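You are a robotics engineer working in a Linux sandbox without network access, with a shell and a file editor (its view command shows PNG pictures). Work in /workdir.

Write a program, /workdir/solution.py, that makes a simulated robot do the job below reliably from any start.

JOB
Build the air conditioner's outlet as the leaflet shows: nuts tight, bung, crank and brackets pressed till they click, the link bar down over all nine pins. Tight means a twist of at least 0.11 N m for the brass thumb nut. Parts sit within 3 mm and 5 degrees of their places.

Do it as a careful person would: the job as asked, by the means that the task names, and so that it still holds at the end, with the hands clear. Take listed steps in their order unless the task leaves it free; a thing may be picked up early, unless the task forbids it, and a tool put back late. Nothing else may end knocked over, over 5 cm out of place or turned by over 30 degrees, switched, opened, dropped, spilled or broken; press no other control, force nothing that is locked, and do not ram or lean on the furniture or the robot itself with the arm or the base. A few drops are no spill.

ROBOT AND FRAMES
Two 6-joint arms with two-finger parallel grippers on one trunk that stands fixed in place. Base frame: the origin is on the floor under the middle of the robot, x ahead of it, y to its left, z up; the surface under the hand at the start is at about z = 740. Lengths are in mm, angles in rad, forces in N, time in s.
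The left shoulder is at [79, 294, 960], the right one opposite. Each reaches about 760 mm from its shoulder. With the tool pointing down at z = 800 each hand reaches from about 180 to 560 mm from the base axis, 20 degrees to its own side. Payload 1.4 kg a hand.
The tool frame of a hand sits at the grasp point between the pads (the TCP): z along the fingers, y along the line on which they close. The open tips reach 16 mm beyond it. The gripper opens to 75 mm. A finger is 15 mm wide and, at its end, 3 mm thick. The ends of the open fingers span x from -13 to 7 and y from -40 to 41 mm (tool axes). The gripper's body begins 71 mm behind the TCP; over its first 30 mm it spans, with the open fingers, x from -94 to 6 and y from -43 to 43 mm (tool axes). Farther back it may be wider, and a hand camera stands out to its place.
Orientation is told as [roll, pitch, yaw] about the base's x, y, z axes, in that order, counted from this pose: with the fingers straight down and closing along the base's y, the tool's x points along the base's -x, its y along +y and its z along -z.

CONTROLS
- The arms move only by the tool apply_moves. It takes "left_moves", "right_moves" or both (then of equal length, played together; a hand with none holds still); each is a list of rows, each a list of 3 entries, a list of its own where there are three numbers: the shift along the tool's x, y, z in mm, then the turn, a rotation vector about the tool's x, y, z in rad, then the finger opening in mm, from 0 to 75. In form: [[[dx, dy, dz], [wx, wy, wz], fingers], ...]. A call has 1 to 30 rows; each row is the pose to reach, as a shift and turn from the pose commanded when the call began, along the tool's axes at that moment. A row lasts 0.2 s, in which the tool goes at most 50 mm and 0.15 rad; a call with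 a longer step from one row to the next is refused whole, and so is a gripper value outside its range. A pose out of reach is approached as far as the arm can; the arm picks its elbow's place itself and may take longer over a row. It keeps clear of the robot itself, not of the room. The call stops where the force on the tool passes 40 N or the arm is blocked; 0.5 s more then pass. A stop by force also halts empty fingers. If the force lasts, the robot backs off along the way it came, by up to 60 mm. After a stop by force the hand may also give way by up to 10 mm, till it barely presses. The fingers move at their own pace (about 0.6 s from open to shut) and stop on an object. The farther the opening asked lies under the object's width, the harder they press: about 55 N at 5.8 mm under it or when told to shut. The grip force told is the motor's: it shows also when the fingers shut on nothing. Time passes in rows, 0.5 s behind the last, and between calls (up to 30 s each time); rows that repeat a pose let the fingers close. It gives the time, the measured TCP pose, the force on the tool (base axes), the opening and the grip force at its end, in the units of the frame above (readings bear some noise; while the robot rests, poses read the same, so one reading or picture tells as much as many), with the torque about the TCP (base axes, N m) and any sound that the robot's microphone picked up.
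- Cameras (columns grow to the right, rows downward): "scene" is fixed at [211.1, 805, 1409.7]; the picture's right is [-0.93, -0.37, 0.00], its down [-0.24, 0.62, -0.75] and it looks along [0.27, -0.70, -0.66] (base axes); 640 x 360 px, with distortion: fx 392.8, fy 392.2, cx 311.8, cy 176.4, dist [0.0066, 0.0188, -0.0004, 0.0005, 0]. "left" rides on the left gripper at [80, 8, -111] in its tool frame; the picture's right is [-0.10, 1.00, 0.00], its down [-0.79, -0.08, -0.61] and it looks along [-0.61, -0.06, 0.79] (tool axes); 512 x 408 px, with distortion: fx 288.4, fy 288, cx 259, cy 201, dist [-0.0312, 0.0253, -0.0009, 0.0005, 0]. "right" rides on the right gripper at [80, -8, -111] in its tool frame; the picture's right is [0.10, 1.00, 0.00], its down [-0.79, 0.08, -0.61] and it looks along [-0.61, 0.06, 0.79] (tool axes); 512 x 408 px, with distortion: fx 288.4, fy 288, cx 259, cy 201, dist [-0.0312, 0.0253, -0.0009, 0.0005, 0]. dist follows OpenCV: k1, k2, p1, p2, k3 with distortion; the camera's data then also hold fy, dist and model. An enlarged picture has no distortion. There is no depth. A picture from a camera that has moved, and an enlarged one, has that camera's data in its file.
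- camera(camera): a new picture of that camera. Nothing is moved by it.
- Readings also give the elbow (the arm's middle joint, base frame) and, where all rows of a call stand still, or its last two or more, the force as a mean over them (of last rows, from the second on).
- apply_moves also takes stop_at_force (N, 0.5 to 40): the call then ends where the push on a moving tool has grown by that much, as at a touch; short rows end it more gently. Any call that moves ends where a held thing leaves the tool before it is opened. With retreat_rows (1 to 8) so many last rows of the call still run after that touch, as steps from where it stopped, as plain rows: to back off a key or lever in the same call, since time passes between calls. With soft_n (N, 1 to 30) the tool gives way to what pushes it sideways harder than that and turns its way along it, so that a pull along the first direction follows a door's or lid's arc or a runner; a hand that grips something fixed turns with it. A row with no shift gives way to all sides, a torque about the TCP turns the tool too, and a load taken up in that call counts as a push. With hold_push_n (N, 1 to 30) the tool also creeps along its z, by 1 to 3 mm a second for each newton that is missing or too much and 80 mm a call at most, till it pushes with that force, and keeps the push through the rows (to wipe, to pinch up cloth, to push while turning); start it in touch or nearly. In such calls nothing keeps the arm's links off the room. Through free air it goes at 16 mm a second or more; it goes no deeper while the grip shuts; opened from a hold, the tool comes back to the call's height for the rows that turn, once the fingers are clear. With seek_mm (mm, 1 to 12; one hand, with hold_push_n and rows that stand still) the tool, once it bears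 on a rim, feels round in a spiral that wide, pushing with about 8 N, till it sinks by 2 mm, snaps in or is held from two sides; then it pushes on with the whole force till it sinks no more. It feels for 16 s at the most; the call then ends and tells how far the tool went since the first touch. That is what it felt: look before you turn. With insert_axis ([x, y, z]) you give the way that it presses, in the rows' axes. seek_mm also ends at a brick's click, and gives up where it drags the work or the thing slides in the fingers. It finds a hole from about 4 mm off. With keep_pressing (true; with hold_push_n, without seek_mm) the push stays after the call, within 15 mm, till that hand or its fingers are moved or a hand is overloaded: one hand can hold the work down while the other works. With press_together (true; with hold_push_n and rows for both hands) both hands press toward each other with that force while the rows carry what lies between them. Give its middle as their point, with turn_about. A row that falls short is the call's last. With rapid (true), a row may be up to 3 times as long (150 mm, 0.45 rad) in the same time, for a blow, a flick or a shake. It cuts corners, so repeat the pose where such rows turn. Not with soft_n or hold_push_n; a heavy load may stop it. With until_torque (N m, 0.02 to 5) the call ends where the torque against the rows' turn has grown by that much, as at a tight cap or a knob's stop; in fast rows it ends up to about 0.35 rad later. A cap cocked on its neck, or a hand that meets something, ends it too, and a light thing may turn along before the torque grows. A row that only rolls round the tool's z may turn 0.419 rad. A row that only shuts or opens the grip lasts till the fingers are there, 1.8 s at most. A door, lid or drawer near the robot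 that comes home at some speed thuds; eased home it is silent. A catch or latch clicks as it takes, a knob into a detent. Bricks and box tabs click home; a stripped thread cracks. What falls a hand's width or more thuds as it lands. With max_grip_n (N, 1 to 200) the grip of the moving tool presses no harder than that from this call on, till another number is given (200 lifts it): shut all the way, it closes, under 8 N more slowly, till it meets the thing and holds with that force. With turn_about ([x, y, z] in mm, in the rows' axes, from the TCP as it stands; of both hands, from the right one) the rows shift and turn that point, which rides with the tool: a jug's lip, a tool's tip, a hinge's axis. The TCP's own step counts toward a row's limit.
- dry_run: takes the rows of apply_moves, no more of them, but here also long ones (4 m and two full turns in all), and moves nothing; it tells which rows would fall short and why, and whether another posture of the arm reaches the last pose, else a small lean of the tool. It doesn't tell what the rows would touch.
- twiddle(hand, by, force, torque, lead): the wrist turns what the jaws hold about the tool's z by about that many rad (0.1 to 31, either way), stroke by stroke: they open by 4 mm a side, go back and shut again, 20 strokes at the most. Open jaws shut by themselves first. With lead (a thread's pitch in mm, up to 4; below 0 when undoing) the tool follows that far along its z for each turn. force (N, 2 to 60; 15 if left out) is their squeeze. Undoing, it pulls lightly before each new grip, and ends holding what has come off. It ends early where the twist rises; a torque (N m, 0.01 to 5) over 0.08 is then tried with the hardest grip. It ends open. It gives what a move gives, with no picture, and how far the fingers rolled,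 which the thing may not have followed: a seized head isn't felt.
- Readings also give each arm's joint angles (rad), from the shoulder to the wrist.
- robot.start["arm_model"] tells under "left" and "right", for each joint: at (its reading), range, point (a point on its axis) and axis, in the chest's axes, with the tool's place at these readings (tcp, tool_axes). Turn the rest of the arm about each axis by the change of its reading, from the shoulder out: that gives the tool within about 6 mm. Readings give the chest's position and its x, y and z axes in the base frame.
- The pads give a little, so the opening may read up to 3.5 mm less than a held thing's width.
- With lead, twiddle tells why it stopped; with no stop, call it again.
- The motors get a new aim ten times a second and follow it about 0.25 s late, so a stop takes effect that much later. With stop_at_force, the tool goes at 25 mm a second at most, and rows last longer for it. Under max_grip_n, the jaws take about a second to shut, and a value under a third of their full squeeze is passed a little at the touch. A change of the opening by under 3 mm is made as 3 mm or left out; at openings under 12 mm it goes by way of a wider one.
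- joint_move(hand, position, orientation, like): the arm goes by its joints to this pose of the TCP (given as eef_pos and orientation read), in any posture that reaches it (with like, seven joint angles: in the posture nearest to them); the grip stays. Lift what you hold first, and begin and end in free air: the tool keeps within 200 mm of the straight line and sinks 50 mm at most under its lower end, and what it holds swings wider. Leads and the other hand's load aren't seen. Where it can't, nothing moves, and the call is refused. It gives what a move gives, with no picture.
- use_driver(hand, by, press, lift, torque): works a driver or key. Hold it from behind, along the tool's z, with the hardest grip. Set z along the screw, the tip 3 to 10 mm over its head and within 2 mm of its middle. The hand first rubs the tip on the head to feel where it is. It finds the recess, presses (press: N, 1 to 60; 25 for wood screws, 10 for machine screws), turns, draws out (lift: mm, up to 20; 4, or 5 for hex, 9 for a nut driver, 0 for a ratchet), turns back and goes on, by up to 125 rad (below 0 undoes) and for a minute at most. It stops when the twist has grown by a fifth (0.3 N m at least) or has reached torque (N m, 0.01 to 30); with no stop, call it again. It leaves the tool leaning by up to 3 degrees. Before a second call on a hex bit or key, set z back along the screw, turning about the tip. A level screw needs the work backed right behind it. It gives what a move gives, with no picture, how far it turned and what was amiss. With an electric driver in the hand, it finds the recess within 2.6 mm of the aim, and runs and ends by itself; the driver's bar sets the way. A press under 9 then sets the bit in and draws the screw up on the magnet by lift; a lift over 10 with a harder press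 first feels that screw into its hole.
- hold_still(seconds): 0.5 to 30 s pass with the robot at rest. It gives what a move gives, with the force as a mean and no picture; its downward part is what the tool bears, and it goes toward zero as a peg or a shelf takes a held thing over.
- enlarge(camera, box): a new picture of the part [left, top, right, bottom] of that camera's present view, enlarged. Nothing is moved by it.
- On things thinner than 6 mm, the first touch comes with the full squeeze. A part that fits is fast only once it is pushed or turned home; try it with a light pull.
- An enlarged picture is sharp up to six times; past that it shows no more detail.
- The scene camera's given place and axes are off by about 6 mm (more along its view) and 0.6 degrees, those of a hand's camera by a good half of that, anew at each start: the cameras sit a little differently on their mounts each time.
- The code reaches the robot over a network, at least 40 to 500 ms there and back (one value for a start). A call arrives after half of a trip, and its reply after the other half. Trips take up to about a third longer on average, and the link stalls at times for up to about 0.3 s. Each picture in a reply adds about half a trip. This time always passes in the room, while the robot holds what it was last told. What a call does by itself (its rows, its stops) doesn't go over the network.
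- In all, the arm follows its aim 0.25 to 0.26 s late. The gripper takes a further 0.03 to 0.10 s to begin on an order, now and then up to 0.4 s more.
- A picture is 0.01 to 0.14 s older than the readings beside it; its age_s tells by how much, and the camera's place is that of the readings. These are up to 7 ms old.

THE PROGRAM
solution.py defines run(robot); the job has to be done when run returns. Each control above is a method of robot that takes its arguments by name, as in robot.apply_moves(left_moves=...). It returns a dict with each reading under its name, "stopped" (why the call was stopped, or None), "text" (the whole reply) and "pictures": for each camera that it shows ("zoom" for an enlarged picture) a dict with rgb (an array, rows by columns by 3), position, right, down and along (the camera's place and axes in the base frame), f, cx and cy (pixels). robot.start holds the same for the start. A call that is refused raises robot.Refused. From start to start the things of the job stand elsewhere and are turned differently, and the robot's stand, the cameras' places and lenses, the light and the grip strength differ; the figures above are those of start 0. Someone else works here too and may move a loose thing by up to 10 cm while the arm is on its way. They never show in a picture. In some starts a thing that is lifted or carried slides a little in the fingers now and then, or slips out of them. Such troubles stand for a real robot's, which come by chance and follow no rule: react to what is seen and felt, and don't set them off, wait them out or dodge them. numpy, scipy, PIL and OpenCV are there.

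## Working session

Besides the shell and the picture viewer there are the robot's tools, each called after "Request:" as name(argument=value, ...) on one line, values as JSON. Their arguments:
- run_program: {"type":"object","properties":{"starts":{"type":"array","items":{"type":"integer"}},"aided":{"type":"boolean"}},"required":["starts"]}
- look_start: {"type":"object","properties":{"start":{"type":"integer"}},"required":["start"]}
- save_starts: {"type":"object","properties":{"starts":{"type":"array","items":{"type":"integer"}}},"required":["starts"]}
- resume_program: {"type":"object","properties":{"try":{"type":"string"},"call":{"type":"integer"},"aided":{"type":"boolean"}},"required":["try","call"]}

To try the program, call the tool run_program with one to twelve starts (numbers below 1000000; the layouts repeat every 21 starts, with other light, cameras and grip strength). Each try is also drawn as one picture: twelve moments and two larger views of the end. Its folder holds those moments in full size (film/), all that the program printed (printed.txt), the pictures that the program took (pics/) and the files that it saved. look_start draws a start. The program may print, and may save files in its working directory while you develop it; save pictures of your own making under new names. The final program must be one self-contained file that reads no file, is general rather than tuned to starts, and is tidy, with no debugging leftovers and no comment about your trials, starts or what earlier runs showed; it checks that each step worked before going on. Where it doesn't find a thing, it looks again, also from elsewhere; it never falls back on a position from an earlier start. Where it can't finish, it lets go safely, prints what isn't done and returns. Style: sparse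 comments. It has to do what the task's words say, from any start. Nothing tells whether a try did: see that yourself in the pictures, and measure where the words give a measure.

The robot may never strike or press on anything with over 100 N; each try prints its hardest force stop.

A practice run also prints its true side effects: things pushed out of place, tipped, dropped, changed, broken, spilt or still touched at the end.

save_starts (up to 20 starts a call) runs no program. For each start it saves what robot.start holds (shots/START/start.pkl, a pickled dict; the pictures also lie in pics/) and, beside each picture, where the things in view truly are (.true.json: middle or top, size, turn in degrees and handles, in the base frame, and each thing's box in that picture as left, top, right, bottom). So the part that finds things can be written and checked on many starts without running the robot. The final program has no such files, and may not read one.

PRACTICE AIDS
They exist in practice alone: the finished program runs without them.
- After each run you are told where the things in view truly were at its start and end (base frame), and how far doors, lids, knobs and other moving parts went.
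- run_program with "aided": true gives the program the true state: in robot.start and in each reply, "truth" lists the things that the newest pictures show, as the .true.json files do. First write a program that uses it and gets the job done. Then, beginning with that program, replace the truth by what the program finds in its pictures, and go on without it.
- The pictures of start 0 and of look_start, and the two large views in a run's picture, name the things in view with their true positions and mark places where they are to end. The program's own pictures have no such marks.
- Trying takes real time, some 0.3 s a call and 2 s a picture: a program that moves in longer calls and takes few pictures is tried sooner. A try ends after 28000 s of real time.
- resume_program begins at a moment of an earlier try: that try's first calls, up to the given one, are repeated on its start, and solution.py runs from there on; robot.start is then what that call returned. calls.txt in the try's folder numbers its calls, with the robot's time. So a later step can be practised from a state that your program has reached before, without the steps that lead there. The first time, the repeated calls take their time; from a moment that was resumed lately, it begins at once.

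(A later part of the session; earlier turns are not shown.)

```bash
cd /workdir && ls && wc -l src/* && cat build.sh
```

```text
build.sh
cal.py
cal1.pkl
cal2.py
cal3.py
cal4.py
cover.py
dev.py
finger.pkl
m_base.py
m_base2.py
m_finger.py
m_finger2.py
m_more.py
m_more2.py
m_more3.py
m_parts.py
mont.py
obs.pkl
pics
runs
shots
solution.py
src
start0
t_belief.py
t_prior.py
t_prior2.py
t_prior3.py
v
  100 src/arm.py
  157 src/belief.py
  152 src/kin.py
  138 src/parts.py
  286 src/see.py
   29 src/x0.py
   24 src/x1.py
   17 src/x2.py
   37 src/x3.py
   17 src/x4.py
   24 src/x5.py
   15 src/x6.py
   24 src/x7.py
   22 src/x8.py
   46 src/xl.py
   71 src/xs.py
 1159 total
#!/bin/bash
cd /workdir/src; cat $(for f in "$@"; do echo $f.py; done) > ../solution.py
```

```bash
cd /workdir && cat src/kin.py src/see.py
```

```text
import math
import numpy as np
import cv2
from scipy.spatial.transform import Rotation

DEG = math.pi / 180
TABLE = 740.0
MM_DEG = np.array([1, 1, 1, DEG, DEG, DEG])
UP = np.array([0.0, 0.0, 1.0])
SIDE = {'left': 1.0, 'right': -1.0}


# ---------------------------------------------------------------- poses

def vec(*a):
    return np.array(a, float)


def unit(v):
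    return v / max(np.linalg.norm(v), 1e-12)


def wrap(a, period=2 * math.pi):
    return (a + period / 2) % period - period / 2


def pose(p=(0, 0, 0), R=None):
    T = np.eye(4)
    T[:3, 3] = p
    if R is not None:
        T[:3, :3] = R
    return T


def shift(x=0.0, y=0.0, z=0.0):
    return pose((x, y, z))


def rot_x(a):
    c, s = math.cos(a), math.sin(a)
    return np.array([[1, 0, 0, 0], [0, c, -s, 0], [0, s, c, 0], [0, 0, 0, 1.0]])


def rot_y(a):
    c, s = math.cos(a), math.sin(a)
    return np.array([[c, 0, s, 0], [0, 1, 0, 0], [-s, 0, c, 0], [0, 0, 0, 1.0]])


def rot_z(a):
    c, s = math.cos(a), math.sin(a)
    return np.array([[c, -s, 0, 0], [s, c, 0, 0], [0, 0, 1, 0], [0, 0, 0, 1.0]])


def inv(T):
    return pose(-T[:3, :3].T @ T[:3, 3], T[:3, :3].T)


def apply(T, pts):
    return np.asarray(pts, float) @ T[:3, :3].T + T[:3, 3]


def exp(x):
    return pose(x[:3], cv2.Rodrigues(np.array(x[3:6], float))[0])


def log(T):
    return np.concatenate([T[:3, 3], Rotation.from_matrix(T[:3, :3]).as_rotvec()])


def gap(A, B):
    d = log(inv(A) @ B)
    return np.linalg.norm(d[:3]), np.linalg.norm(d[3:])


def heading(T):
    return math.atan2(T[1, 0], T[0, 0])


def raised(T, dz):
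    return shift(z=dz) @ T


DOWN = rot_y(math.pi)


# ---------------------------------------------------------------- kinematics

Q_LOW = vec(-2.58, -1.536, 0.24, -1.536, -1.536, -2.059)
Q_HIGH = vec(2.58, 2.059, 3.054, 1.536, 1.536, 2.059)
UPPER, FORE, BEND = 264.0, math.hypot(245, 60), math.atan2(60, 245)


def root(hand):
    return vec(60, 300 * SIDE[hand], 960)


def frames(hand, q):
    a = pose(root(hand)) @ rot_z(q[0])
    b = a @ shift(x=20) @ rot_y(q[1])
    c = b @ shift(z=UPPER) @ rot_y(q[2])
    d = c @ shift(-60, 0, 245) @ rot_y(q[3])
    e = d @ shift(z=74) @ rot_x(q[4])
    f = e @ rot_z(q[5])
    return a, b, c, d, e, f, f @ shift(44, 0, 166.3)


def forward(hand, q):
    return frames(hand, q)[-1]


def joints(hand, T, stretch=False):
    """Joint angles that give the tool pose T; where it is too far, None or the stretched arm."""
    w = T[:3, 3] - 166.3 * T[:3, 2] - 44 * T[:3, 0] - root(hand)
    q1 = math.atan2(w[1], w[0])
    R = (rot_z(-q1) @ T)[:3, :3]
    q5 = -math.asin(min(1, max(-1, R[1, 2])))
    pitch = math.atan2(R[0, 2], R[2, 2]) % (2 * math.pi)
    r = math.hypot(w[0], w[1]) - 20 - 74 * math.sin(pitch)
    z = w[2] - 74 * math.cos(pitch)
    c = (r * r + z * z - UPPER ** 2 - FORE ** 2) / (2 * UPPER * FORE)
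    if abs(c) > 1 and not stretch:
        return None
    e = math.acos(min(max(c, -1), 1))
    q2 = math.atan2(r, z) - math.atan2(FORE * math.sin(e), UPPER + FORE * math.cos(e))
    W = (rot_x(-q5) @ rot_y(-pitch))[:3, :3] @ R
    return vec(q1, q2, e + BEND, pitch - q2 - e - BEND, q5, math.atan2(W[1, 0], W[0, 0]))


def slack(hand, T):
    """How far (rad) the pose is from the nearest joint limit or the stretched arm."""
    q = joints(hand, T)
    if q is None:
        return -1.0
    room = np.minimum(q - Q_LOW, Q_HIGH - q)
    room[2] = 0.5 * (room[2] - 0.2)
    return float(room.min())


def read_joints(hand, reply):
    a = reply[hand + '_joint angles']
    s = -SIDE[hand]
    return vec(s * a[0], a[1], a[3], a[4], s * (a[5] - math.pi / 2), s * a[6])


def read_pose(hand, reply):
    R = Rotation.from_euler('xyz', reply[hand + '_orientation']).as_matrix()
    return pose(reply[hand + '_eef_pos'], R) @ DOWN


def camera_pose(picture):
    axes = np.array([picture['right'], picture['down'], picture['along']]).T
    return pose(picture['position'], Rotation.from_matrix(axes).as_matrix())


# ---------------------------------------------------------------- pictures and edge models

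class View:
    """An undistorted picture; T is where its camera is thought to be."""

    def __init__(self, picture, T):
        img = np.ascontiguousarray(picture['rgb'])
        self.f = vec(picture['f'], picture.get('fy', picture['f']))
        self.c = vec(picture['cx'], picture['cy']) - 0.5
        if picture.get('dist') is not None:
            K = np.array([[self.f[0], 0, self.c[0]], [0, self.f[1], self.c[1]], [0, 0, 1]])
            mx, my = cv2.initUndistortRectifyMap(K, np.array(picture['dist'], float), None, K,
                                                 img.shape[1::-1], cv2.CV_32FC1)
            img = cv2.remap(img, mx, my, cv2.INTER_CUBIC, borderMode=cv2.BORDER_REPLICATE)
        self.raw = img
        self.img = cv2.GaussianBlur(img.astype(np.float32), (0, 0), 0.8)
        self.h, self.w = img.shape[:2]
        self.T = T
        self.blocked = np.zeros((self.h, self.w), bool)
        self._grain = None

    def grain(self):
        """The edges' directions as doubled angles, nearly regardless of their contrast."""
        if self._grain is None:
            gx, gy = (cv2.Sobel(self.img, cv2.CV_32F, *d, scale=1 / 8) for d in ((1, 0), (0, 1)))
            xx, yy, xy = (gx * gx).mean(2), (gy * gy).mean(2), (gx * gy).mean(2)
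            self._grain = np.dstack([xx - yy, 2 * xy]) / (xx + yy + 9)[..., None]
        return self._grain * ~self.blocked[..., None]

    def pixels(self, local):
        return local[..., :2] / np.maximum(local[..., 2:], 1.0) * self.f + self.c

    def project(self, pts):
        return self.pixels(apply(inv(self.T), pts))

    def on_plane(self, uv, z):
        d = (np.asarray(uv, float) - self.c) / self.f
        d = np.concatenate([d, np.ones(d.shape[:-1] + (1,))], -1) @ self.T[:3, :3].T
        return self.T[:3, 3] + d * ((z - self.T[2, 3]) / np.minimum(d[..., 2:], -0.02))

    def free(self, uv, margin=2):
        ok = ((uv > margin) & (uv < vec(self.w, self.h) - 1 - margin)).all(-1)
        i = np.where(ok[..., None], uv + 0.5, 0).astype(int)
        return ok & ~self.blocked[i[..., 1], i[..., 0]]


def sample(img, uv):
    uv = uv.astype(np.float32)
    return cv2.remap(img, uv[..., 0], uv[..., 1], cv2.INTER_LINEAR, borderMode=cv2.BORDER_REPLICATE)


def circle(r, n=24, at=(0, 0)):
    a = np.arange(n) * 2 * math.pi / n
    return np.stack([np.cos(a), np.sin(a)], 1) * r + at


def oblong(x0, x1, y0, y1, r=0.0):
    if r == 0:
        return np.array([[x1, y1], [x0, y1], [x0, y0], [x1, y0]], float)
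    mids = [(x1 - r, y1 - r), (x0 + r, y1 - r), (x0 + r, y0 + r), (x1 - r, y0 + r)]
    a = np.arange(5) * math.pi / 8
    return np.concatenate([np.stack([np.cos(a + k * math.pi / 2), np.sin(a + k * math.pi / 2)], 1) * r + m
                           for k, m in enumerate(mids)])


def level(outline, z):
    return np.column_stack([outline, np.full(len(outline), float(z))])


def slab(outline, z0, z1):
    return [level(outline, z0), level(outline, z1)]


def block(x0, x1, y0, y1, z0, z1, r=0.0):
    return slab(oblong(x0, x1, y0, y1, r), z0, z1)


def turned(profile, at=(0, 0), n=24):
    return [level(circle(r, n, at), z) for r, z in profile]


def rod(r, z0, z1, at=(0, 0)):
    return turned([(r, z0), (r, z1)], at)


def moved(T, rings):
    return [apply(T, r) for r in rings]


class Shape:
    """Convex solids, each a stack of rings, and the rims of holes in them."""

    def __init__(self, solids, holes=(), step=2.0):
        self.solids = solids
        self.hulls = []
        edges = []
        for rings in solids:
            rings = np.array(rings)
            nxt = np.roll(rings, -1, 1)
            side = np.cross(nxt[1:] - rings[:-1], rings[1:] - nxt[:-1])
            side /= np.linalg.norm(side, axis=2, keepdims=True) + 1e-12
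            top = unit(np.cross(rings[-1], nxt[-1]).sum(0))
            foot = -unit(np.cross(rings[0], nxt[0]).sum(0))
            n = rings.shape[1]
            faces = np.concatenate([np.tile(foot, (1, n, 1)), side, np.tile(top, (1, n, 1))])
            normals = np.vstack([side.reshape(-1, 3), top, foot])
            self.hulls.append((normals, (rings.reshape(-1, 3) @ normals.T).max(0)))
            for a, b, n1, n2 in ((rings, nxt, faces[:-1], faces[1:]),
                                 (rings[:-1], rings[1:], side, np.roll(side, 1, 1))):
                e = np.concatenate([a, b, n1, n2], 2).reshape(-1, 12)
                edges.append(np.column_stack([e, np.zeros(len(e))]))
        for rim in holes:
            nxt = np.roll(rim, -1, 0)
            n = np.tile(unit(np.cross(rim, nxt).sum(0)), (len(rim), 1))
            edges.append(np.column_stack([rim, nxt, n, n, np.ones(len(rim))]))
        self.edges = E = np.vstack(edges)
        length = np.linalg.norm(E[:, 3:6] - E[:, :3], axis=1)
        count = np.where(length > 0.15, np.ceil(length / step), 0).astype(int)
        self.of = k = np.repeat(np.arange(len(E)), count)
        self.at = (np.arange(len(k)) - np.repeat(np.cumsum(count) - count, count) + 0.5) / count[k]
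        self.tangent = (E[k, 3:6] - E[k, :3]) / length[k, None]
        self.points = E[k, :3] + self.at[:, None] * (E[k, 3:6] - E[k, :3])
        self.length = length[k] / count[k]
        self.n1, self.n2, self.rim = E[k, 6:9], E[k, 9:12], E[k, 12] > 0
        self.crease = (self.n1 * self.n2).sum(1) < 0.85
        self.corners = np.vstack([np.vstack(r) for r in solids])

    def keep(self, which):
        for name in ('of', 'at', 'tangent', 'points', 'length', 'n1', 'n2', 'rim', 'crease'):
            setattr(self, name, getattr(self, name)[which])

    def hides(self, pts, eye, skin=0.12):
        hidden = np.zeros(len(pts), bool)
        for normals, offsets in self.hulls:
            a = pts @ normals.T - offsets + skin
            b = eye @ normals.T - offsets + skin
            t = a / np.where(np.abs(a - b) < 1e-9, 1e-9, a - b)
            enter = np.where(a > 0, np.where(b > 0, 2, t), 0).max(1)
            leave = np.where((b > 0) & (a <= 0), t, 1).min(1)
            hidden |= enter < leave
        return hidden

    def seen(self, eye, outline=False):
        """The edge points that show from eye."""
        ray = eye - self.points
        f1, f2 = (self.n1 * ray).sum(1) > 0, (self.n2 * ray).sum(1) > 0
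        k = np.flatnonzero((f1 != f2) | (f1 & (self.rim | (self.crease & (not outline)))))
        out = (self.n1[k] + self.n2[k]) * 0.15
        return k[~self.hides(self.points[k] + out, eye)], f1 != f2


def disc(r):
    return cv2.getStructuringElement(cv2.MORPH_ELLIPSE, (2 * int(r) + 1,) * 2)


def silhouette(solids, view, T, grow=0):
    m = np.zeros((view.h, view.w), np.uint8)
    C = inv(view.T) @ T
    for rings in solids:
        local = apply(C, np.vstack(rings))
        if local[:, 2].min() > 10:
            uv = np.clip(view.pixels(local), -8000, 8000)
            cv2.fillConvexPoly(m, cv2.convexHull(np.round(uv * 16).astype(np.int32)), 1, shift=4)
    return (cv2.dilate(m, disc(grow)) if grow else m) > 0


def edge_points(shape, view, T, outline=False, screens=()):
    """Visible edge points with their pixels and outward normals in the picture."""
    C = inv(view.T) @ T
    eye = inv(C)[:3, 3]
    k, contour = shape.seen(eye, outline)
    P = apply(C, shape.points[k])
    uv = view.pixels(P)
    keep = view.free(uv) & (P[:, 2] > 30)
    for other, To in screens:
        if keep.any():
            keep[keep] = ~other.hides(apply(inv(To) @ T, shape.points[k[keep]]),
                                      apply(inv(To), view.T[:3, 3]), -0.6)
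    k, P, uv = k[keep], P[keep], uv[keep]
    t = view.pixels(P + 0.1 * shape.tangent[k] @ C[:3, :3].T) - uv
    size = np.linalg.norm(t, axis=1) + 1e-9
    n = np.stack([t[:, 1], -t[:, 0]], 1) / size[:, None]
    out = np.where(shape.rim[k, None], np.cross(shape.tangent[k], shape.n1[k]), shape.n1[k] + shape.n2[k])
    n *= np.where(((view.pixels(P + 0.1 * out @ C[:3, :3].T) - uv) * n).sum(1) < 0, -1, 1)[:, None]
    return k, uv, n, size * 10 * shape.length[k], contour[k]


def edge_search(img, uv, n, reach, sign):
    """Offset along n to the likeliest edge, and its strength; sign > 0 asks for darker inside."""
    s = np.arange(-math.ceil(reach) - 2, math.ceil(reach) + 3.0)
    t = np.stack([-n[:, 1], n[:, 0]], 1)
    line = uv[:, None] + s[None, :, None] * n[:, None]
    prof = sum(sample(img, line + d * t[:, None]) for d in (-1.2, 0, 1.2)).reshape(len(uv), len(s), -1) / 3
    g = (prof[:, 2:] - prof[:, :-2]) / 2
    mag = np.sqrt((g * g).mean(2))
    mag = np.where(g.sum(2) * sign[:, None] < 0, 0, mag)
    mid = mag[:, 1:-1]
    peak = (mid >= mag[:, :-2]) & (mid > mag[:, 2:])
    worth = peak * mid / (mid + 6.0) * np.exp(-0.5 * (s[2:-2] / (0.7 * reach)) ** 2)
    j = worth.argmax(1)
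    i = np.arange(len(uv))
    a, b, c = mag[i, j], mag[i, j + 1], mag[i, j + 2]
    return s[j + 2] + np.clip(0.5 * (a - c) / np.minimum(a - 2 * b + c, -1e-6), -0.5, 0.5), b * (worth[i, j] > 0)


class Fit:
    """A pose with its covariance (in the pivot's axes) and the share of edges that agree."""

    def __init__(self, T, cov, score, amount):
        self.T, self.cov, self.score, self.amount = T, cov, score, amount


def fit(shape, views, T0, sigma, pivot=None, reaches=(12, 8, 5, 3, 2), outline=False, dark=0,
        screens=(), start=None, tone=None):
    """Refines T0 on the pictures' edges; sigma is how far it may be off, in the pivot's axes."""
    P = np.eye(4) if pivot is None else pivot
    sigma = np.asarray(sigma, float)
    prior = np.diag(1 / (sigma * vec(1, 1, 1, DEG, DEG, DEG)) ** 2) if sigma.ndim == 1 else np.linalg.inv(sigma)
    T, H, score, amount = (T0 if start is None else start), prior, 0.0, 0.0
    pts = apply(inv(P), shape.points)
    for reach in reaches:
        found = []
        for view in views:
            k, uv, n, length, contour = edge_points(shape, view, T, outline, screens)
            if len(k):
                sign = np.where(shape.rim[k], 1 if dark <= 0 else -1, dark * contour)
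                d, g = edge_search(view.img if tone is None else tone(view), uv, n, reach, sign)
                found.append((view, k, uv + d[:, None] * n, n, np.minimum(length / 6, 1), g, contour | shape.rim[k]))
        if not found:
            return Fit(T, np.linalg.inv(prior), 0.0, 0.0)
        for spread in (0.6 * reach, 0.4 * reach, 0.25 * reach):
            H, b = prior.copy(), -prior @ log(inv(T0 @ P) @ T @ P)
            agree = amount = 0.0
            for view, k, target, n, share, g, sure in found:
                C = inv(view.T) @ T @ P
                X = apply(C, pts[k])
                r = ((target - view.pixels(X)) * n).sum(1)
                a = n * view.f / X[:, 2:]
                a = np.column_stack([a, -(a * X[:, :2]).sum(1) / X[:, 2]]) @ C[:3, :3]
                J = np.column_stack([a, np.cross(pts[k], a)])
                w = share * g * g / (g * g + 9) / (1 + (r / spread) ** 2) ** 2 / max(spread, 0.7) ** 2
                H += J.T @ (J * w[:, None])
                b += J.T @ (w * r)
                agree += (share * sure * (np.abs(r) < 1.5) * (g > 1.5)).sum()
                amount += (share * sure).sum()
            T = T @ P @ exp(np.linalg.solve(H, b)) @ inv(P)
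            score = agree / max(amount, 1e-6)
    return Fit(T, np.linalg.inv(H), score, amount)


def locate(shape, view, T, cov, pivot, **how):
    """Like fit, but first slides the model over the picture as far as cov allows."""
    k, uv, n, length, contour = edge_points(shape, view, T, how.get('outline', False), how.get('screens', ()))
    if len(k) < 8:
        return Fit(T, cov, 0.0, 0.0)
    C = inv(view.T) @ T @ pivot
    pts = apply(inv(pivot), shape.points[k])
    nudges = np.diag(0.01 * MM_DEG)
    A = np.stack([(view.pixels(apply(C @ exp(d), pts)) - uv) / d.sum() for d in nudges], 2)
    mean = A.mean(0)
    spread = mean @ cov @ mean.T + np.eye(2)
    rest = math.sqrt(np.einsum('pik,kl,pil->p', A - mean, cov, A - mean).mean())
    reach = min(max(2.0 * rest + 2.5, 4.0), 22.0)
    starts = [T]
    far = int(min(3.5 * math.sqrt(np.linalg.eigvalsh(spread)[1]), 200))
    if far > 5:
        grain = np.pad(cv2.GaussianBlur(view.grain(), (0, 0), min(1 + 0.6 * rest, 6)), ((far, far), (far, far), (0, 0)))
        corner = np.round(uv).astype(int)
        angle = np.column_stack([n[:, 0] ** 2 - n[:, 1] ** 2, 2 * n[:, 0] * n[:, 1]])
        weight = length * np.where(contour | shape.rim[k], 1, 0.4)
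        lo = corner.min(0)
        stencil = np.zeros(tuple(np.ptp(corner, axis=0)[::-1] + 1) + (2,), np.float32)
        np.add.at(stencil, tuple((corner - lo).T[::-1]), angle * (weight / weight.sum())[:, None])
        window = grain[lo[1]:lo[1] + len(stencil) + 2 * far, lo[0]:lo[0] + stencil.shape[1] + 2 * far]
        worth = cv2.matchTemplate(np.ascontiguousarray(window, np.float32), stencil, cv2.TM_CCORR)
        d = np.stack(np.meshgrid(*[np.arange(-far, far + 1.0)] * 2), -1)
        worth *= np.exp(-np.einsum('abi,ij,abj->ab', d, np.linalg.inv(spread), d) / 40).astype(np.float32)
        peaks = np.argwhere((worth == cv2.dilate(worth, disc(4))) & (worth >= 0.6 * worth.max()))
        peaks = sorted(map(tuple, peaks), key=lambda p: -worth[p])[:4]
        gain = cov @ mean.T @ np.linalg.inv(spread)
        starts = [T @ pivot @ exp(gain @ d[p]) @ inv(pivot) for p in peaks] or starts
    reaches = [r for r in (22, 15, 10, 7, 4.5) if r < 0.8 * reach]
    fits = [fit(shape, [view], T, cov, pivot, [reach] + reaches + [3, 2], start=s, **how) for s in starts]
    return max(fits, key=lambda f: f.score * f.amount ** 0.3)
```

```bash
cd /workdir && cat src/parts.py
```

```text
# ---------------------------------------------------------------- what the things look like

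ACROSS = rot_z(math.pi / 2) @ rot_x(math.pi / 2)
RAIL_Y, RAIL_TOP = 13.0, 15.0
VANE_X = [-185.0 + 40 * i for i in range(8)]
STUD_X = (132.0, 184.0)
MOTOR_X = 158.0
DRAIN = (-20.0, 42.0)
SOCKETS = ((-195.0, -39.0), (195.0, -39.0))
BAR_HOLES = [-171.5 + 40 * i for i in range(8)] + [171.5]
VANE_NESTS = [(x, y) for x in (-120, -40, 40, 120) for y in (-22, 22)]


def base_shape():
    solids = [block(-205, 205, -63, 63.3, 3.9, 4.2), block(-205, 111.9, 2, 24, 4.2, RAIL_TOP),
              block(-205, 111.7, 60.2, 63.35, 4.2, 22.4), rod(9.1, 4.2, 13.1, DRAIN)]
    holes = [level(circle(4.3, 16, (x, RAIL_Y)), RAIL_TOP) for x in VANE_X] + [level(circle(5.2, 20, DRAIN), 13.1)]
    for x, y in SOCKETS:
        solids.append(block(x - 9, x + 9, y - 15.9, y + 15.9, 4.2, 15, 2))
        holes.append(level(oblong(x - 4.3, x + 4.3, y - 10.3, y + 10.3), 15))
    for x in STUD_X:
        solids += [rod(5.9, 4.2, 22, (x, RAIL_Y)), turned([(2.55, 22), (2.55, 37), (2.0, 37.9)], (x, RAIL_Y))]
    return Shape(solids, holes, 2.5)


def vane_shape():
    blade = np.array([[21.4, 12.2], [21.4, 55.7], [1.9, 55.7], [-22.8, 43.7], [-24.85, 39.5], [-24.85, 19.2],
                      [-19.9, 12.2]])
    return Shape([turned([(2.6, 0), (3.73, 1.3), (3.73, 10)]), rod(9, 10, 12), moved(ACROSS, slab(blade, -1.16, 1.16)),
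                  rod(4.6, 51.7, 55.8, (0, 17)), turned([(2.18, 55.8), (2.18, 64.1), (0.5, 67)], (0, 17))], step=1.2)


def crank_shape():
    return Shape([rod(6.5, 0, 35), block(-4.7, 4.7, 0, 21.6, 29.2, 34.99, 4),
                  turned([(2.2, 35), (2.2, 43), (0.6, 46)], (0, 17))], step=1)


def bracket_shape():
    tenon = [level(oblong(-2.8, 2.8, -8.8, 8.8), 0), level(oblong(-4, 4, -10, 10), 1.6),
             level(oblong(-4, 4, -10, 10), 10.3)]
    return Shape([tenon, block(-5.9, 5.9, -15, 15, 10.3, 22.8), block(-5.9, 5.9, 5.4, 15, 22.8, 35),
                  block(-5.9, 5.9, -15, -5.4, 22.8, 35)], step=1)


def motor_shape():
    round_end, square_end = oblong(-33, 33, -6.9, 6.9, 6), oblong(-33, 33, -6.9, 6.9, 3)
    plate = np.vstack([round_end[:5], square_end[5:15], round_end[15:]])
    return Shape([rod(14.1, 0, 18.2), slab(plate, 18.2, 19.4), rod(4.4, 19.4, 20.5),
                  turned([(2.5, 20.5), (2.5, 30.4), (1.9, 31)])],
                 [level(circle(3.3, 16, (x, 0)), 19.4) for x in (-26, 26)], step=1)


def bung_shape():
    return Shape([turned([(3.6, 0), (4.6, 1), (4.6, 6.9)]), turned([(8.5, 6.9), (8.5, 17), (7.5, 18)])], step=1)


def nut_shape():
    return Shape([rod(6.2, 0, 4.6), turned([(9.9, 4.6), (9.9, 13.2), (9.1, 14)])], [level(circle(2.8, 16), 14)], step=1)


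def bar_shape():
    blocks = [block(x - 11.7, x + 11.7, -6.9, 6.9, 4.9, 10.6) for x in (-111.5, -31.5, 48.5)]
    return Shape([block(-180, 180, -7, 7, 0, 4.9, 3.5)] + blocks,
                 [level(circle(2.93, 16, (x, 0)), 4.9) for x in BAR_HOLES])


def louvre_shape():
    y = np.linspace(1, -1, 9)
    section = np.vstack([np.column_stack([21 * y, 1.1 + 7.5 * (1 - y * y)]), [[-21, 0], [21, 0]]])
    return Shape([moved(ACROSS, slab(section, -186, 186)), block(186, 203, -5, 5, 0, 6), block(-203, -186, -5, 5, 0, 6)])


def rack_shape():
    return Shape([block(-150, 150, -62, 62, 0, 7.5)] + [block(x - 2.5, x + 2.5, -60, 60, 7.5, 18) for x in (-120, 120)],
                 step=4)


def vane_block_shape():
    return Shape([block(-150, 150, -45, 45, 0, 15)], [level(circle(4.4, 16, p), 15) for p in VANE_NESTS], step=3)


def parts_block_shape():
    holes = [circle(5.5, 16, (-115, 25)), circle(14.6, 24, (46, 0))]
    holes += [oblong(104.5, 125.5, y - 4.5, y + 4.5) for y in (-25, 25)]
    return Shape([block(-150, 150, -51.5, 51.5, 0, 15), rod(2.3, 15, 25, (-115, -25))],
                 [level(h, 15) for h in holes], step=3)


def finger_solids(opening):
    """Each finger as tip, middle and root, in the tool's axes."""
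    solids = []
    for side in (1, -1):
        def ring(z, x0, x1, y0, y1):
            return level(oblong(x0, x1, *sorted(side * (opening / 2 + 0.14 + y) for y in (y0, y1))), z)
        knee, middle = ring(-11.4, -26.2, 6.8, 0, 7.5), ring(-33, -49.1, 7.3, 2.6, 16)
        solids += [[knee, ring(15, -6.3, 7, 0, 2.7), ring(16, -3.1, 5.6, 0, 2.4)], [middle, knee],
                   [ring(-54, -84, 7.5, 4, 25), middle]]
    return solids


def gripper_solids(opening):
    reach = max(opening / 2 + 28, 44)
    return finger_solids(opening) + [block(-96, 8, -reach, reach, -72, -52), block(-96, 8, -46, 46, -92, -72)]


class Kind:
    """blur and scale_blur tell how far one picture's fit may be off (mm and degrees; share of the distance)."""

    def __init__(self, name, shape, blur=(0.1, 0.1, 0.1, 0.7, 0.7, 0.5), scale_blur=0.006, dark=0):
        self.name, self.shape, self.blur, self.scale_blur, self.dark = name, shape, vec(*blur), scale_blur, dark
        lo, hi = shape.corners.min(0), shape.corners.max(0)
        self.middle, self.radius = (lo + hi) / 2, np.linalg.norm(hi - lo) / 2


LARGE = dict(blur=(0.12, 0.12, 0.12, 0.06, 0.06, 0.03), scale_blur=0.001)
LONG = dict(blur=(0.1, 0.1, 0.1, 0.15, 0.15, 0.03), scale_blur=0.001)
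BASE = Kind('base', base_shape(), **LARGE)
RACK = Kind('rack', rack_shape(), (0.5, 0.5, 0.5, 0.2, 0.2, 0.2))
VANE_BLOCK = Kind('vane block', vane_block_shape(), (0.2, 0.2, 0.2, 0.1, 0.1, 0.1), 0.003)
PARTS_BLOCK = Kind('parts block', parts_block_shape(), (0.4, 0.4, 0.4, 0.2, 0.2, 0.2))
BUNG = Kind('bung', bung_shape())
MOTOR = Kind('motor', motor_shape())
NUT = Kind('nut', nut_shape())
CRANK = Kind('crank', crank_shape())
VANE = Kind('vane', vane_shape(), dark=1)
BAR = Kind('link bar', bar_shape(), **LONG)
BRACKET = Kind('bracket', bracket_shape())
LOUVRE = Kind('louvre', louvre_shape(), **LONG)


class Thing:
    def __init__(self, kind):
        self.kind, self.T = kind, None

    def middle(self):
        return apply(self.T, self.kind.middle)
```

```bash
cd /workdir && cat src/belief.py src/arm.py
```

```text
# ---------------------------------------------------------------- where the hands and things truly are

LINK_MASS = (1.0, 1.0, 0.4, 0.35, 0.9)
LINK_CENTRE = ((0, 0, 132), (-50, 0, 120), (0, 0, 60), (0, 0, 20), (15, 0, 70))
JOINT_AXIS = (2, 1, 1, 1, 0, 2)


def joint_lines(hand, q):
    F = frames(hand, q)
    return F, np.array([f[:3, 3] for f in F[:6]]), np.array([f[:3, k] for f, k in zip(F, JOINT_AXIS)])


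def weight_torque(hand, q):
    F, points, axes = joint_lines(hand, q)
    torque = np.zeros(6)
    for i, (mass, centre) in enumerate(zip(LINK_MASS, LINK_CENTRE)):
        arm = apply(F[i + 1], centre) - points[:i + 2]
        torque[:i + 2] += 9.81e-3 * mass * (arm[:, 0] * axes[:i + 2, 1] - arm[:, 1] * axes[:i + 2, 0])
    return torque


def about(point, x):
    """A small motion x, given in the room's axes about point."""
    return pose(point) @ exp(x) @ pose(-point)


class Belief:
    """One Kalman filter over the joints' errors, the camera mounts and the poses of the things.

    A joint's error is an offset, a sag under weight, a once-a-turn ripple and a local rest that
    fades as the arm moves on; the arm's foot may be off as well."""

    SIZE = 42
    LOCAL, ROOT, MOUNT = slice(24, 30), slice(30, 36), slice(36, 42)
    LOCAL_SPREAD = vec(0.07, 0.07, 0.09, 0.15, 0.15, 0.15) * DEG
    MEAN = np.concatenate([vec(0, 0.4, -0.3, 1, 0, 0) * DEG, vec(0, 0.02, 0.1, 0.3, 0.75, 0.2) * DEG, np.zeros(18),
                           vec(0, 0, 0.5, 0, -0.65, 0) * MM_DEG, np.zeros(6)])
    SPREAD = np.concatenate([vec(0.35, 0.2, 0.2, 2, 1.3, 2.3) * DEG, vec(0, 0.02, 0.03, 0.08, 0.2, 0.8) * DEG,
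                             np.full(12, 0.12 * DEG), LOCAL_SPREAD, vec(12, 10, 2, 0.15, 0.15, 0.3) * MM_DEG,
                             vec(2.5, 2.5, 2.5, 0.3, 0.3, 0.3) * MM_DEG])

    def __init__(self, start):
        self.told = {hand: inv(read_pose(hand, start)) @ camera_pose(start['pictures'][hand]) for hand in SIDE}
        self.first = {hand: i * self.SIZE for i, hand in enumerate(SIDE)}
        self.x = np.tile(self.MEAN, 2)
        self.P = np.diag(np.tile(self.SPREAD, 2) ** 2)
        self.q = {hand: read_joints(hand, start) for hand in SIDE}
        self.things = []
        for hand, q in self.q.items():
            T = forward(hand, q)
            J = self.hand_motion(hand, q, T[:3, 3])[:3]
            J[:, self.part(hand, self.MOUNT)] = 0
            S, noise = J @ self.P @ J.T, np.eye(3) * 4.0 ** 2
            self.learn(J, S + noise, T[:3, 3] - (T @ self.error(hand, q))[:3, 3], 0)

    def part(self, hand, which=slice(0, SIZE)):
        return slice(self.first[hand] + which.start, self.first[hand] + which.stop)

    def fade(self, hand, q):
        return math.exp(-np.linalg.norm(q - self.q[hand]) / 0.6)

    def terms(self, hand, q):
        return np.array([np.ones(6), weight_torque(hand, q), np.sin(q), np.cos(q), np.full(6, self.fade(hand, q))])

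    def error(self, hand, q):
        """The true tool pose in the axes of the pose that is read."""
        x = self.x[self.part(hand)]
        dq = (self.terms(hand, q) * x[:30].reshape(5, 6)).sum(0)
        return inv(forward(hand, q)) @ about(root(hand), x[self.ROOT]) @ forward(hand, q + dq)

    def mount(self, hand):
        return exp(self.x[self.part(hand, self.MOUNT)]) @ self.told[hand]

    def camera(self, view):
        return view.read @ self.error(view.hand, view.q) @ self.mount(view.hand)

    def move_to(self, hand, q):
        keep = self.fade(hand, q) * 0.98
        k = self.part(hand, self.LOCAL)
        self.x[k] *= keep
        self.P[k] *= keep
        self.P[:, k] *= keep
        self.P[k, k] += np.diag(self.LOCAL_SPREAD ** 2) * (1 - keep ** 2)
        self.q[hand] = q

    def slot(self, thing):
        i = 2 * self.SIZE + 6 * self.things.index(thing)
        return slice(i, i + 6)

    def put(self, thing, T, spread):
        """Forgets what was known of the thing's pose."""
        if thing not in self.things:
            self.things.append(thing)
            self.P = np.pad(self.P, (0, 6))
        k = self.slot(thing)
        self.P[k] = 0
        self.P[:, k] = 0
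        thing.T = T
        self.loosen(thing, spread)

    def loosen(self, thing, spread):
        k = self.slot(thing)
        self.P[k, k] += np.diag((np.asarray(spread) * MM_DEG) ** 2)

    def hand_motion(self, hand, q, p):
        """How a point p that rides with the camera moves as each unknown changes."""
        def carried(R, origin):
            return np.block([[R, np.cross(R.T, p - origin).T], [np.zeros((3, 3)), R]])
        F, points, axes = joint_lines(hand, q)
        joint = np.vstack([np.cross(axes, p - points).T, axes.T])
        J = np.zeros((6, len(self.P)))
        J[:, self.part(hand)] = np.hstack([joint * t for t in self.terms(hand, q)] +
                                          [carried(np.eye(3), root(hand)), carried(F[6][:3, :3], F[6][:3, 3])])
        return J

    def learn(self, J, S, motion, cov):
        K = self.P @ J.T @ np.linalg.inv(S)
        step = K @ motion
        self.P -= K @ (S - cov) @ K.T
        self.P = (self.P + self.P.T) / 2
        self.x += step[:len(self.x)]
        for thing in self.things:
            thing.T = about(thing.T[:3, 3], step[self.slot(thing)]) @ thing.T

    def match(self, view, thing, screens=()):
        """Fits the thing in the picture; the result goes to accept if it is good."""
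        view.T = self.camera(view)
        J = -self.hand_motion(view.hand, view.q, thing.T[:3, 3])
        J[:, self.slot(thing)] = np.eye(6)
        ray = thing.T[:3, 3] - view.T[:3, 3]
        S = J @ self.P @ J.T + np.diag((thing.kind.blur * MM_DEG) ** 2)
        S[:3, :3] += np.outer(ray, ray) * thing.kind.scale_blur ** 2
        pivot = pose(R=thing.T[:3, :3].T)
        found = locate(thing.kind.shape, view, thing.T, S, pivot, dark=thing.kind.dark, screens=screens)
        found.update = J, S, log(inv(thing.T @ pivot) @ found.T @ pivot), found.cov
        return found

    def accept(self, view, found):
        self.learn(*found.update)
        view.T = self.camera(view)

    def match_fingers(self, hand, views):
        """Finds the camera's true mount from the fingers in its pictures."""
        J = np.zeros((6, len(self.P)))
        J[:, self.part(hand, self.MOUNT)] = -np.eye(6)
        for view in views:
            tips = Shape([s for s in finger_solids(view.opening) if s[0][0, 2] > -40], step=1.5)
            tips.keep((tips.points[:, 2] > -28) & (np.abs(tips.points[:, 2] + 11.4) > 0.05))
            view.T = self.mount(hand)
            S = J @ self.P @ J.T + np.diag((0.08 * MM_DEG) ** 2)
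            found = locate(tips, view, np.eye(4), S, np.eye(4), dark=1, outline=True)
            if found.score < 0.5:
                return False
            self.learn(J, S, log(found.T), found.cov)
        return True


# ---------------------------------------------------------------- one arm

class Arm:
    """Moves one hand to true poses and takes its pictures."""

    def __init__(self, robot, hand, belief):
        self.robot, self.hand, self.belief = robot, hand, belief
        self.note(robot.start)
        self.sent = self.read
        self.opening = 75.0
        self.held = None
        self.grasp = None

    def note(self, reply):
        self.reply = reply
        self.read = read_pose(self.hand, reply)
        self.q = read_joints(self.hand, reply)
        self.width = reply[self.hand + '_opening']
        self.force = np.array(reply.get(self.hand + '_mean force', reply[self.hand + '_force']), float)

    def pose(self):
        return self.read @ self.belief.error(self.hand, self.q)

    def aim(self, T):
        """The pose to command so that the hand truly comes to T."""
        q = self.q
        for _ in range(4):
            R = T @ inv(self.belief.error(self.hand, q))
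            q = joints(self.hand, R, stretch=True)
        return R

    def play(self, poses, opening=None, **how):
        if opening is not None:
            self.opening = float(min(max(opening, 0), 75))
        for i in range(0, len(poses), 30):
            steps = [log(inv(self.sent) @ T) for T in poses[i:i + 30]]
            for a, b in zip(steps, steps[1:]):
                turn = np.linalg.norm(b[3:])
                if turn > 2 and a[3:] @ b[3:] < 0:
                    b[3:] *= 1 - 2 * math.pi / turn
            rows = [[s[:3].tolist(), s[3:].tolist(), self.opening] for s in steps]
            self.note(self.robot.apply_moves(**{self.hand + '_moves': rows}, **how))
            self.sent = poses[i:i + 30][-1]
            if self.reply['stopped'] or 'hold_push_n' in how or 'soft_n' in how:
                self.sent = self.read
                return not self.reply['stopped']
        return True

    def stir(self, T, rows):
        """Rows that barely move: the motors close in on their aim only while it changes."""
        return [raised(T, 0.1 * (i % 2)) for i in range(rows, 0, -1)][1:] + [T] if rows else []

    def line(self, T, step=25.0, stir=0, opening=None, **how):
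        A, B = self.sent, self.aim(T)
        d = log(inv(A) @ B)
        n = int(max(np.linalg.norm(d[:3]) / step, np.linalg.norm(d[3:]) / min(0.13, step / 150))) + 1
        return self.play([A @ exp(d * (i + 1) / n) for i in range(n)] + self.stir(B, stir), opening, **how)

    def swing(self, qs, stir=0, opening=None):
        """Goes by the joints through the postures qs."""
        poses, qa = [], joints(self.hand, self.sent, stretch=True)
        for qb in qs:
            far, turn = np.max([gap(forward(self.hand, qa + (qb - qa) * t), forward(self.hand, qa + (qb - qa) * (t + 0.1)))
                                for t in np.arange(10) / 10], 0)
            n = int(max(far / 4.0, turn / 0.0135)) + 1
            poses += [forward(self.hand, qa + (qb - qa) * (i + 1) / n) for i in range(n)]
            qa = qb
        return self.play(poses + self.stir(poses[-1], stir), opening)

    def fingers(self, opening, rows=1, **how):
        return self.play([self.sent] * rows, opening, **how)

    def look(self, points=None, most=5.0):
        """A picture; with points, one enlarged as far as they all stay in it."""
        zoom = 1.0
        if points is not None:
            local = apply(inv(self.pose() @ self.belief.mount(self.hand)), points)
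            uv = np.clip(local[:, :2] / np.maximum(local[:, 2:], 20) * self.lens[0] + self.lens[1], 0, self.lens[2])
            zoom = min(most, (self.lens[2] / (np.ptp(uv, axis=0) + 1)).min())
        if zoom < 1.25:
            picture = self.robot.camera(camera=self.hand)['pictures'][self.hand]
        else:
            half = self.lens[2] / 2 / zoom
            middle = np.clip((uv.min(0) + uv.max(0)) / 2, half, self.lens[2] - half)
            box = np.concatenate([middle - half, middle + half]).tolist()
            picture = self.robot.enlarge(camera=self.hand, box=box)['pictures']['zoom']
        view = View(picture, self.belief.mount(self.hand))
        view.hand, view.q, view.opening = self.hand, self.q, self.width
        view.read = self.read = camera_pose(picture) @ inv(self.belief.told[self.hand])
        view.blocked = silhouette(gripper_solids(self.width), view, np.eye(4), 2 + zoom)
        self.belief.move_to(self.hand, self.q)
        view.T = self.belief.camera(view)
        return view

    @property
    def lens(self):
        picture = self.robot.start['pictures'][self.hand]
        return picture['f'], vec(picture['cx'], picture['cy']), vec(*picture['rgb'].shape[1::-1])
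```

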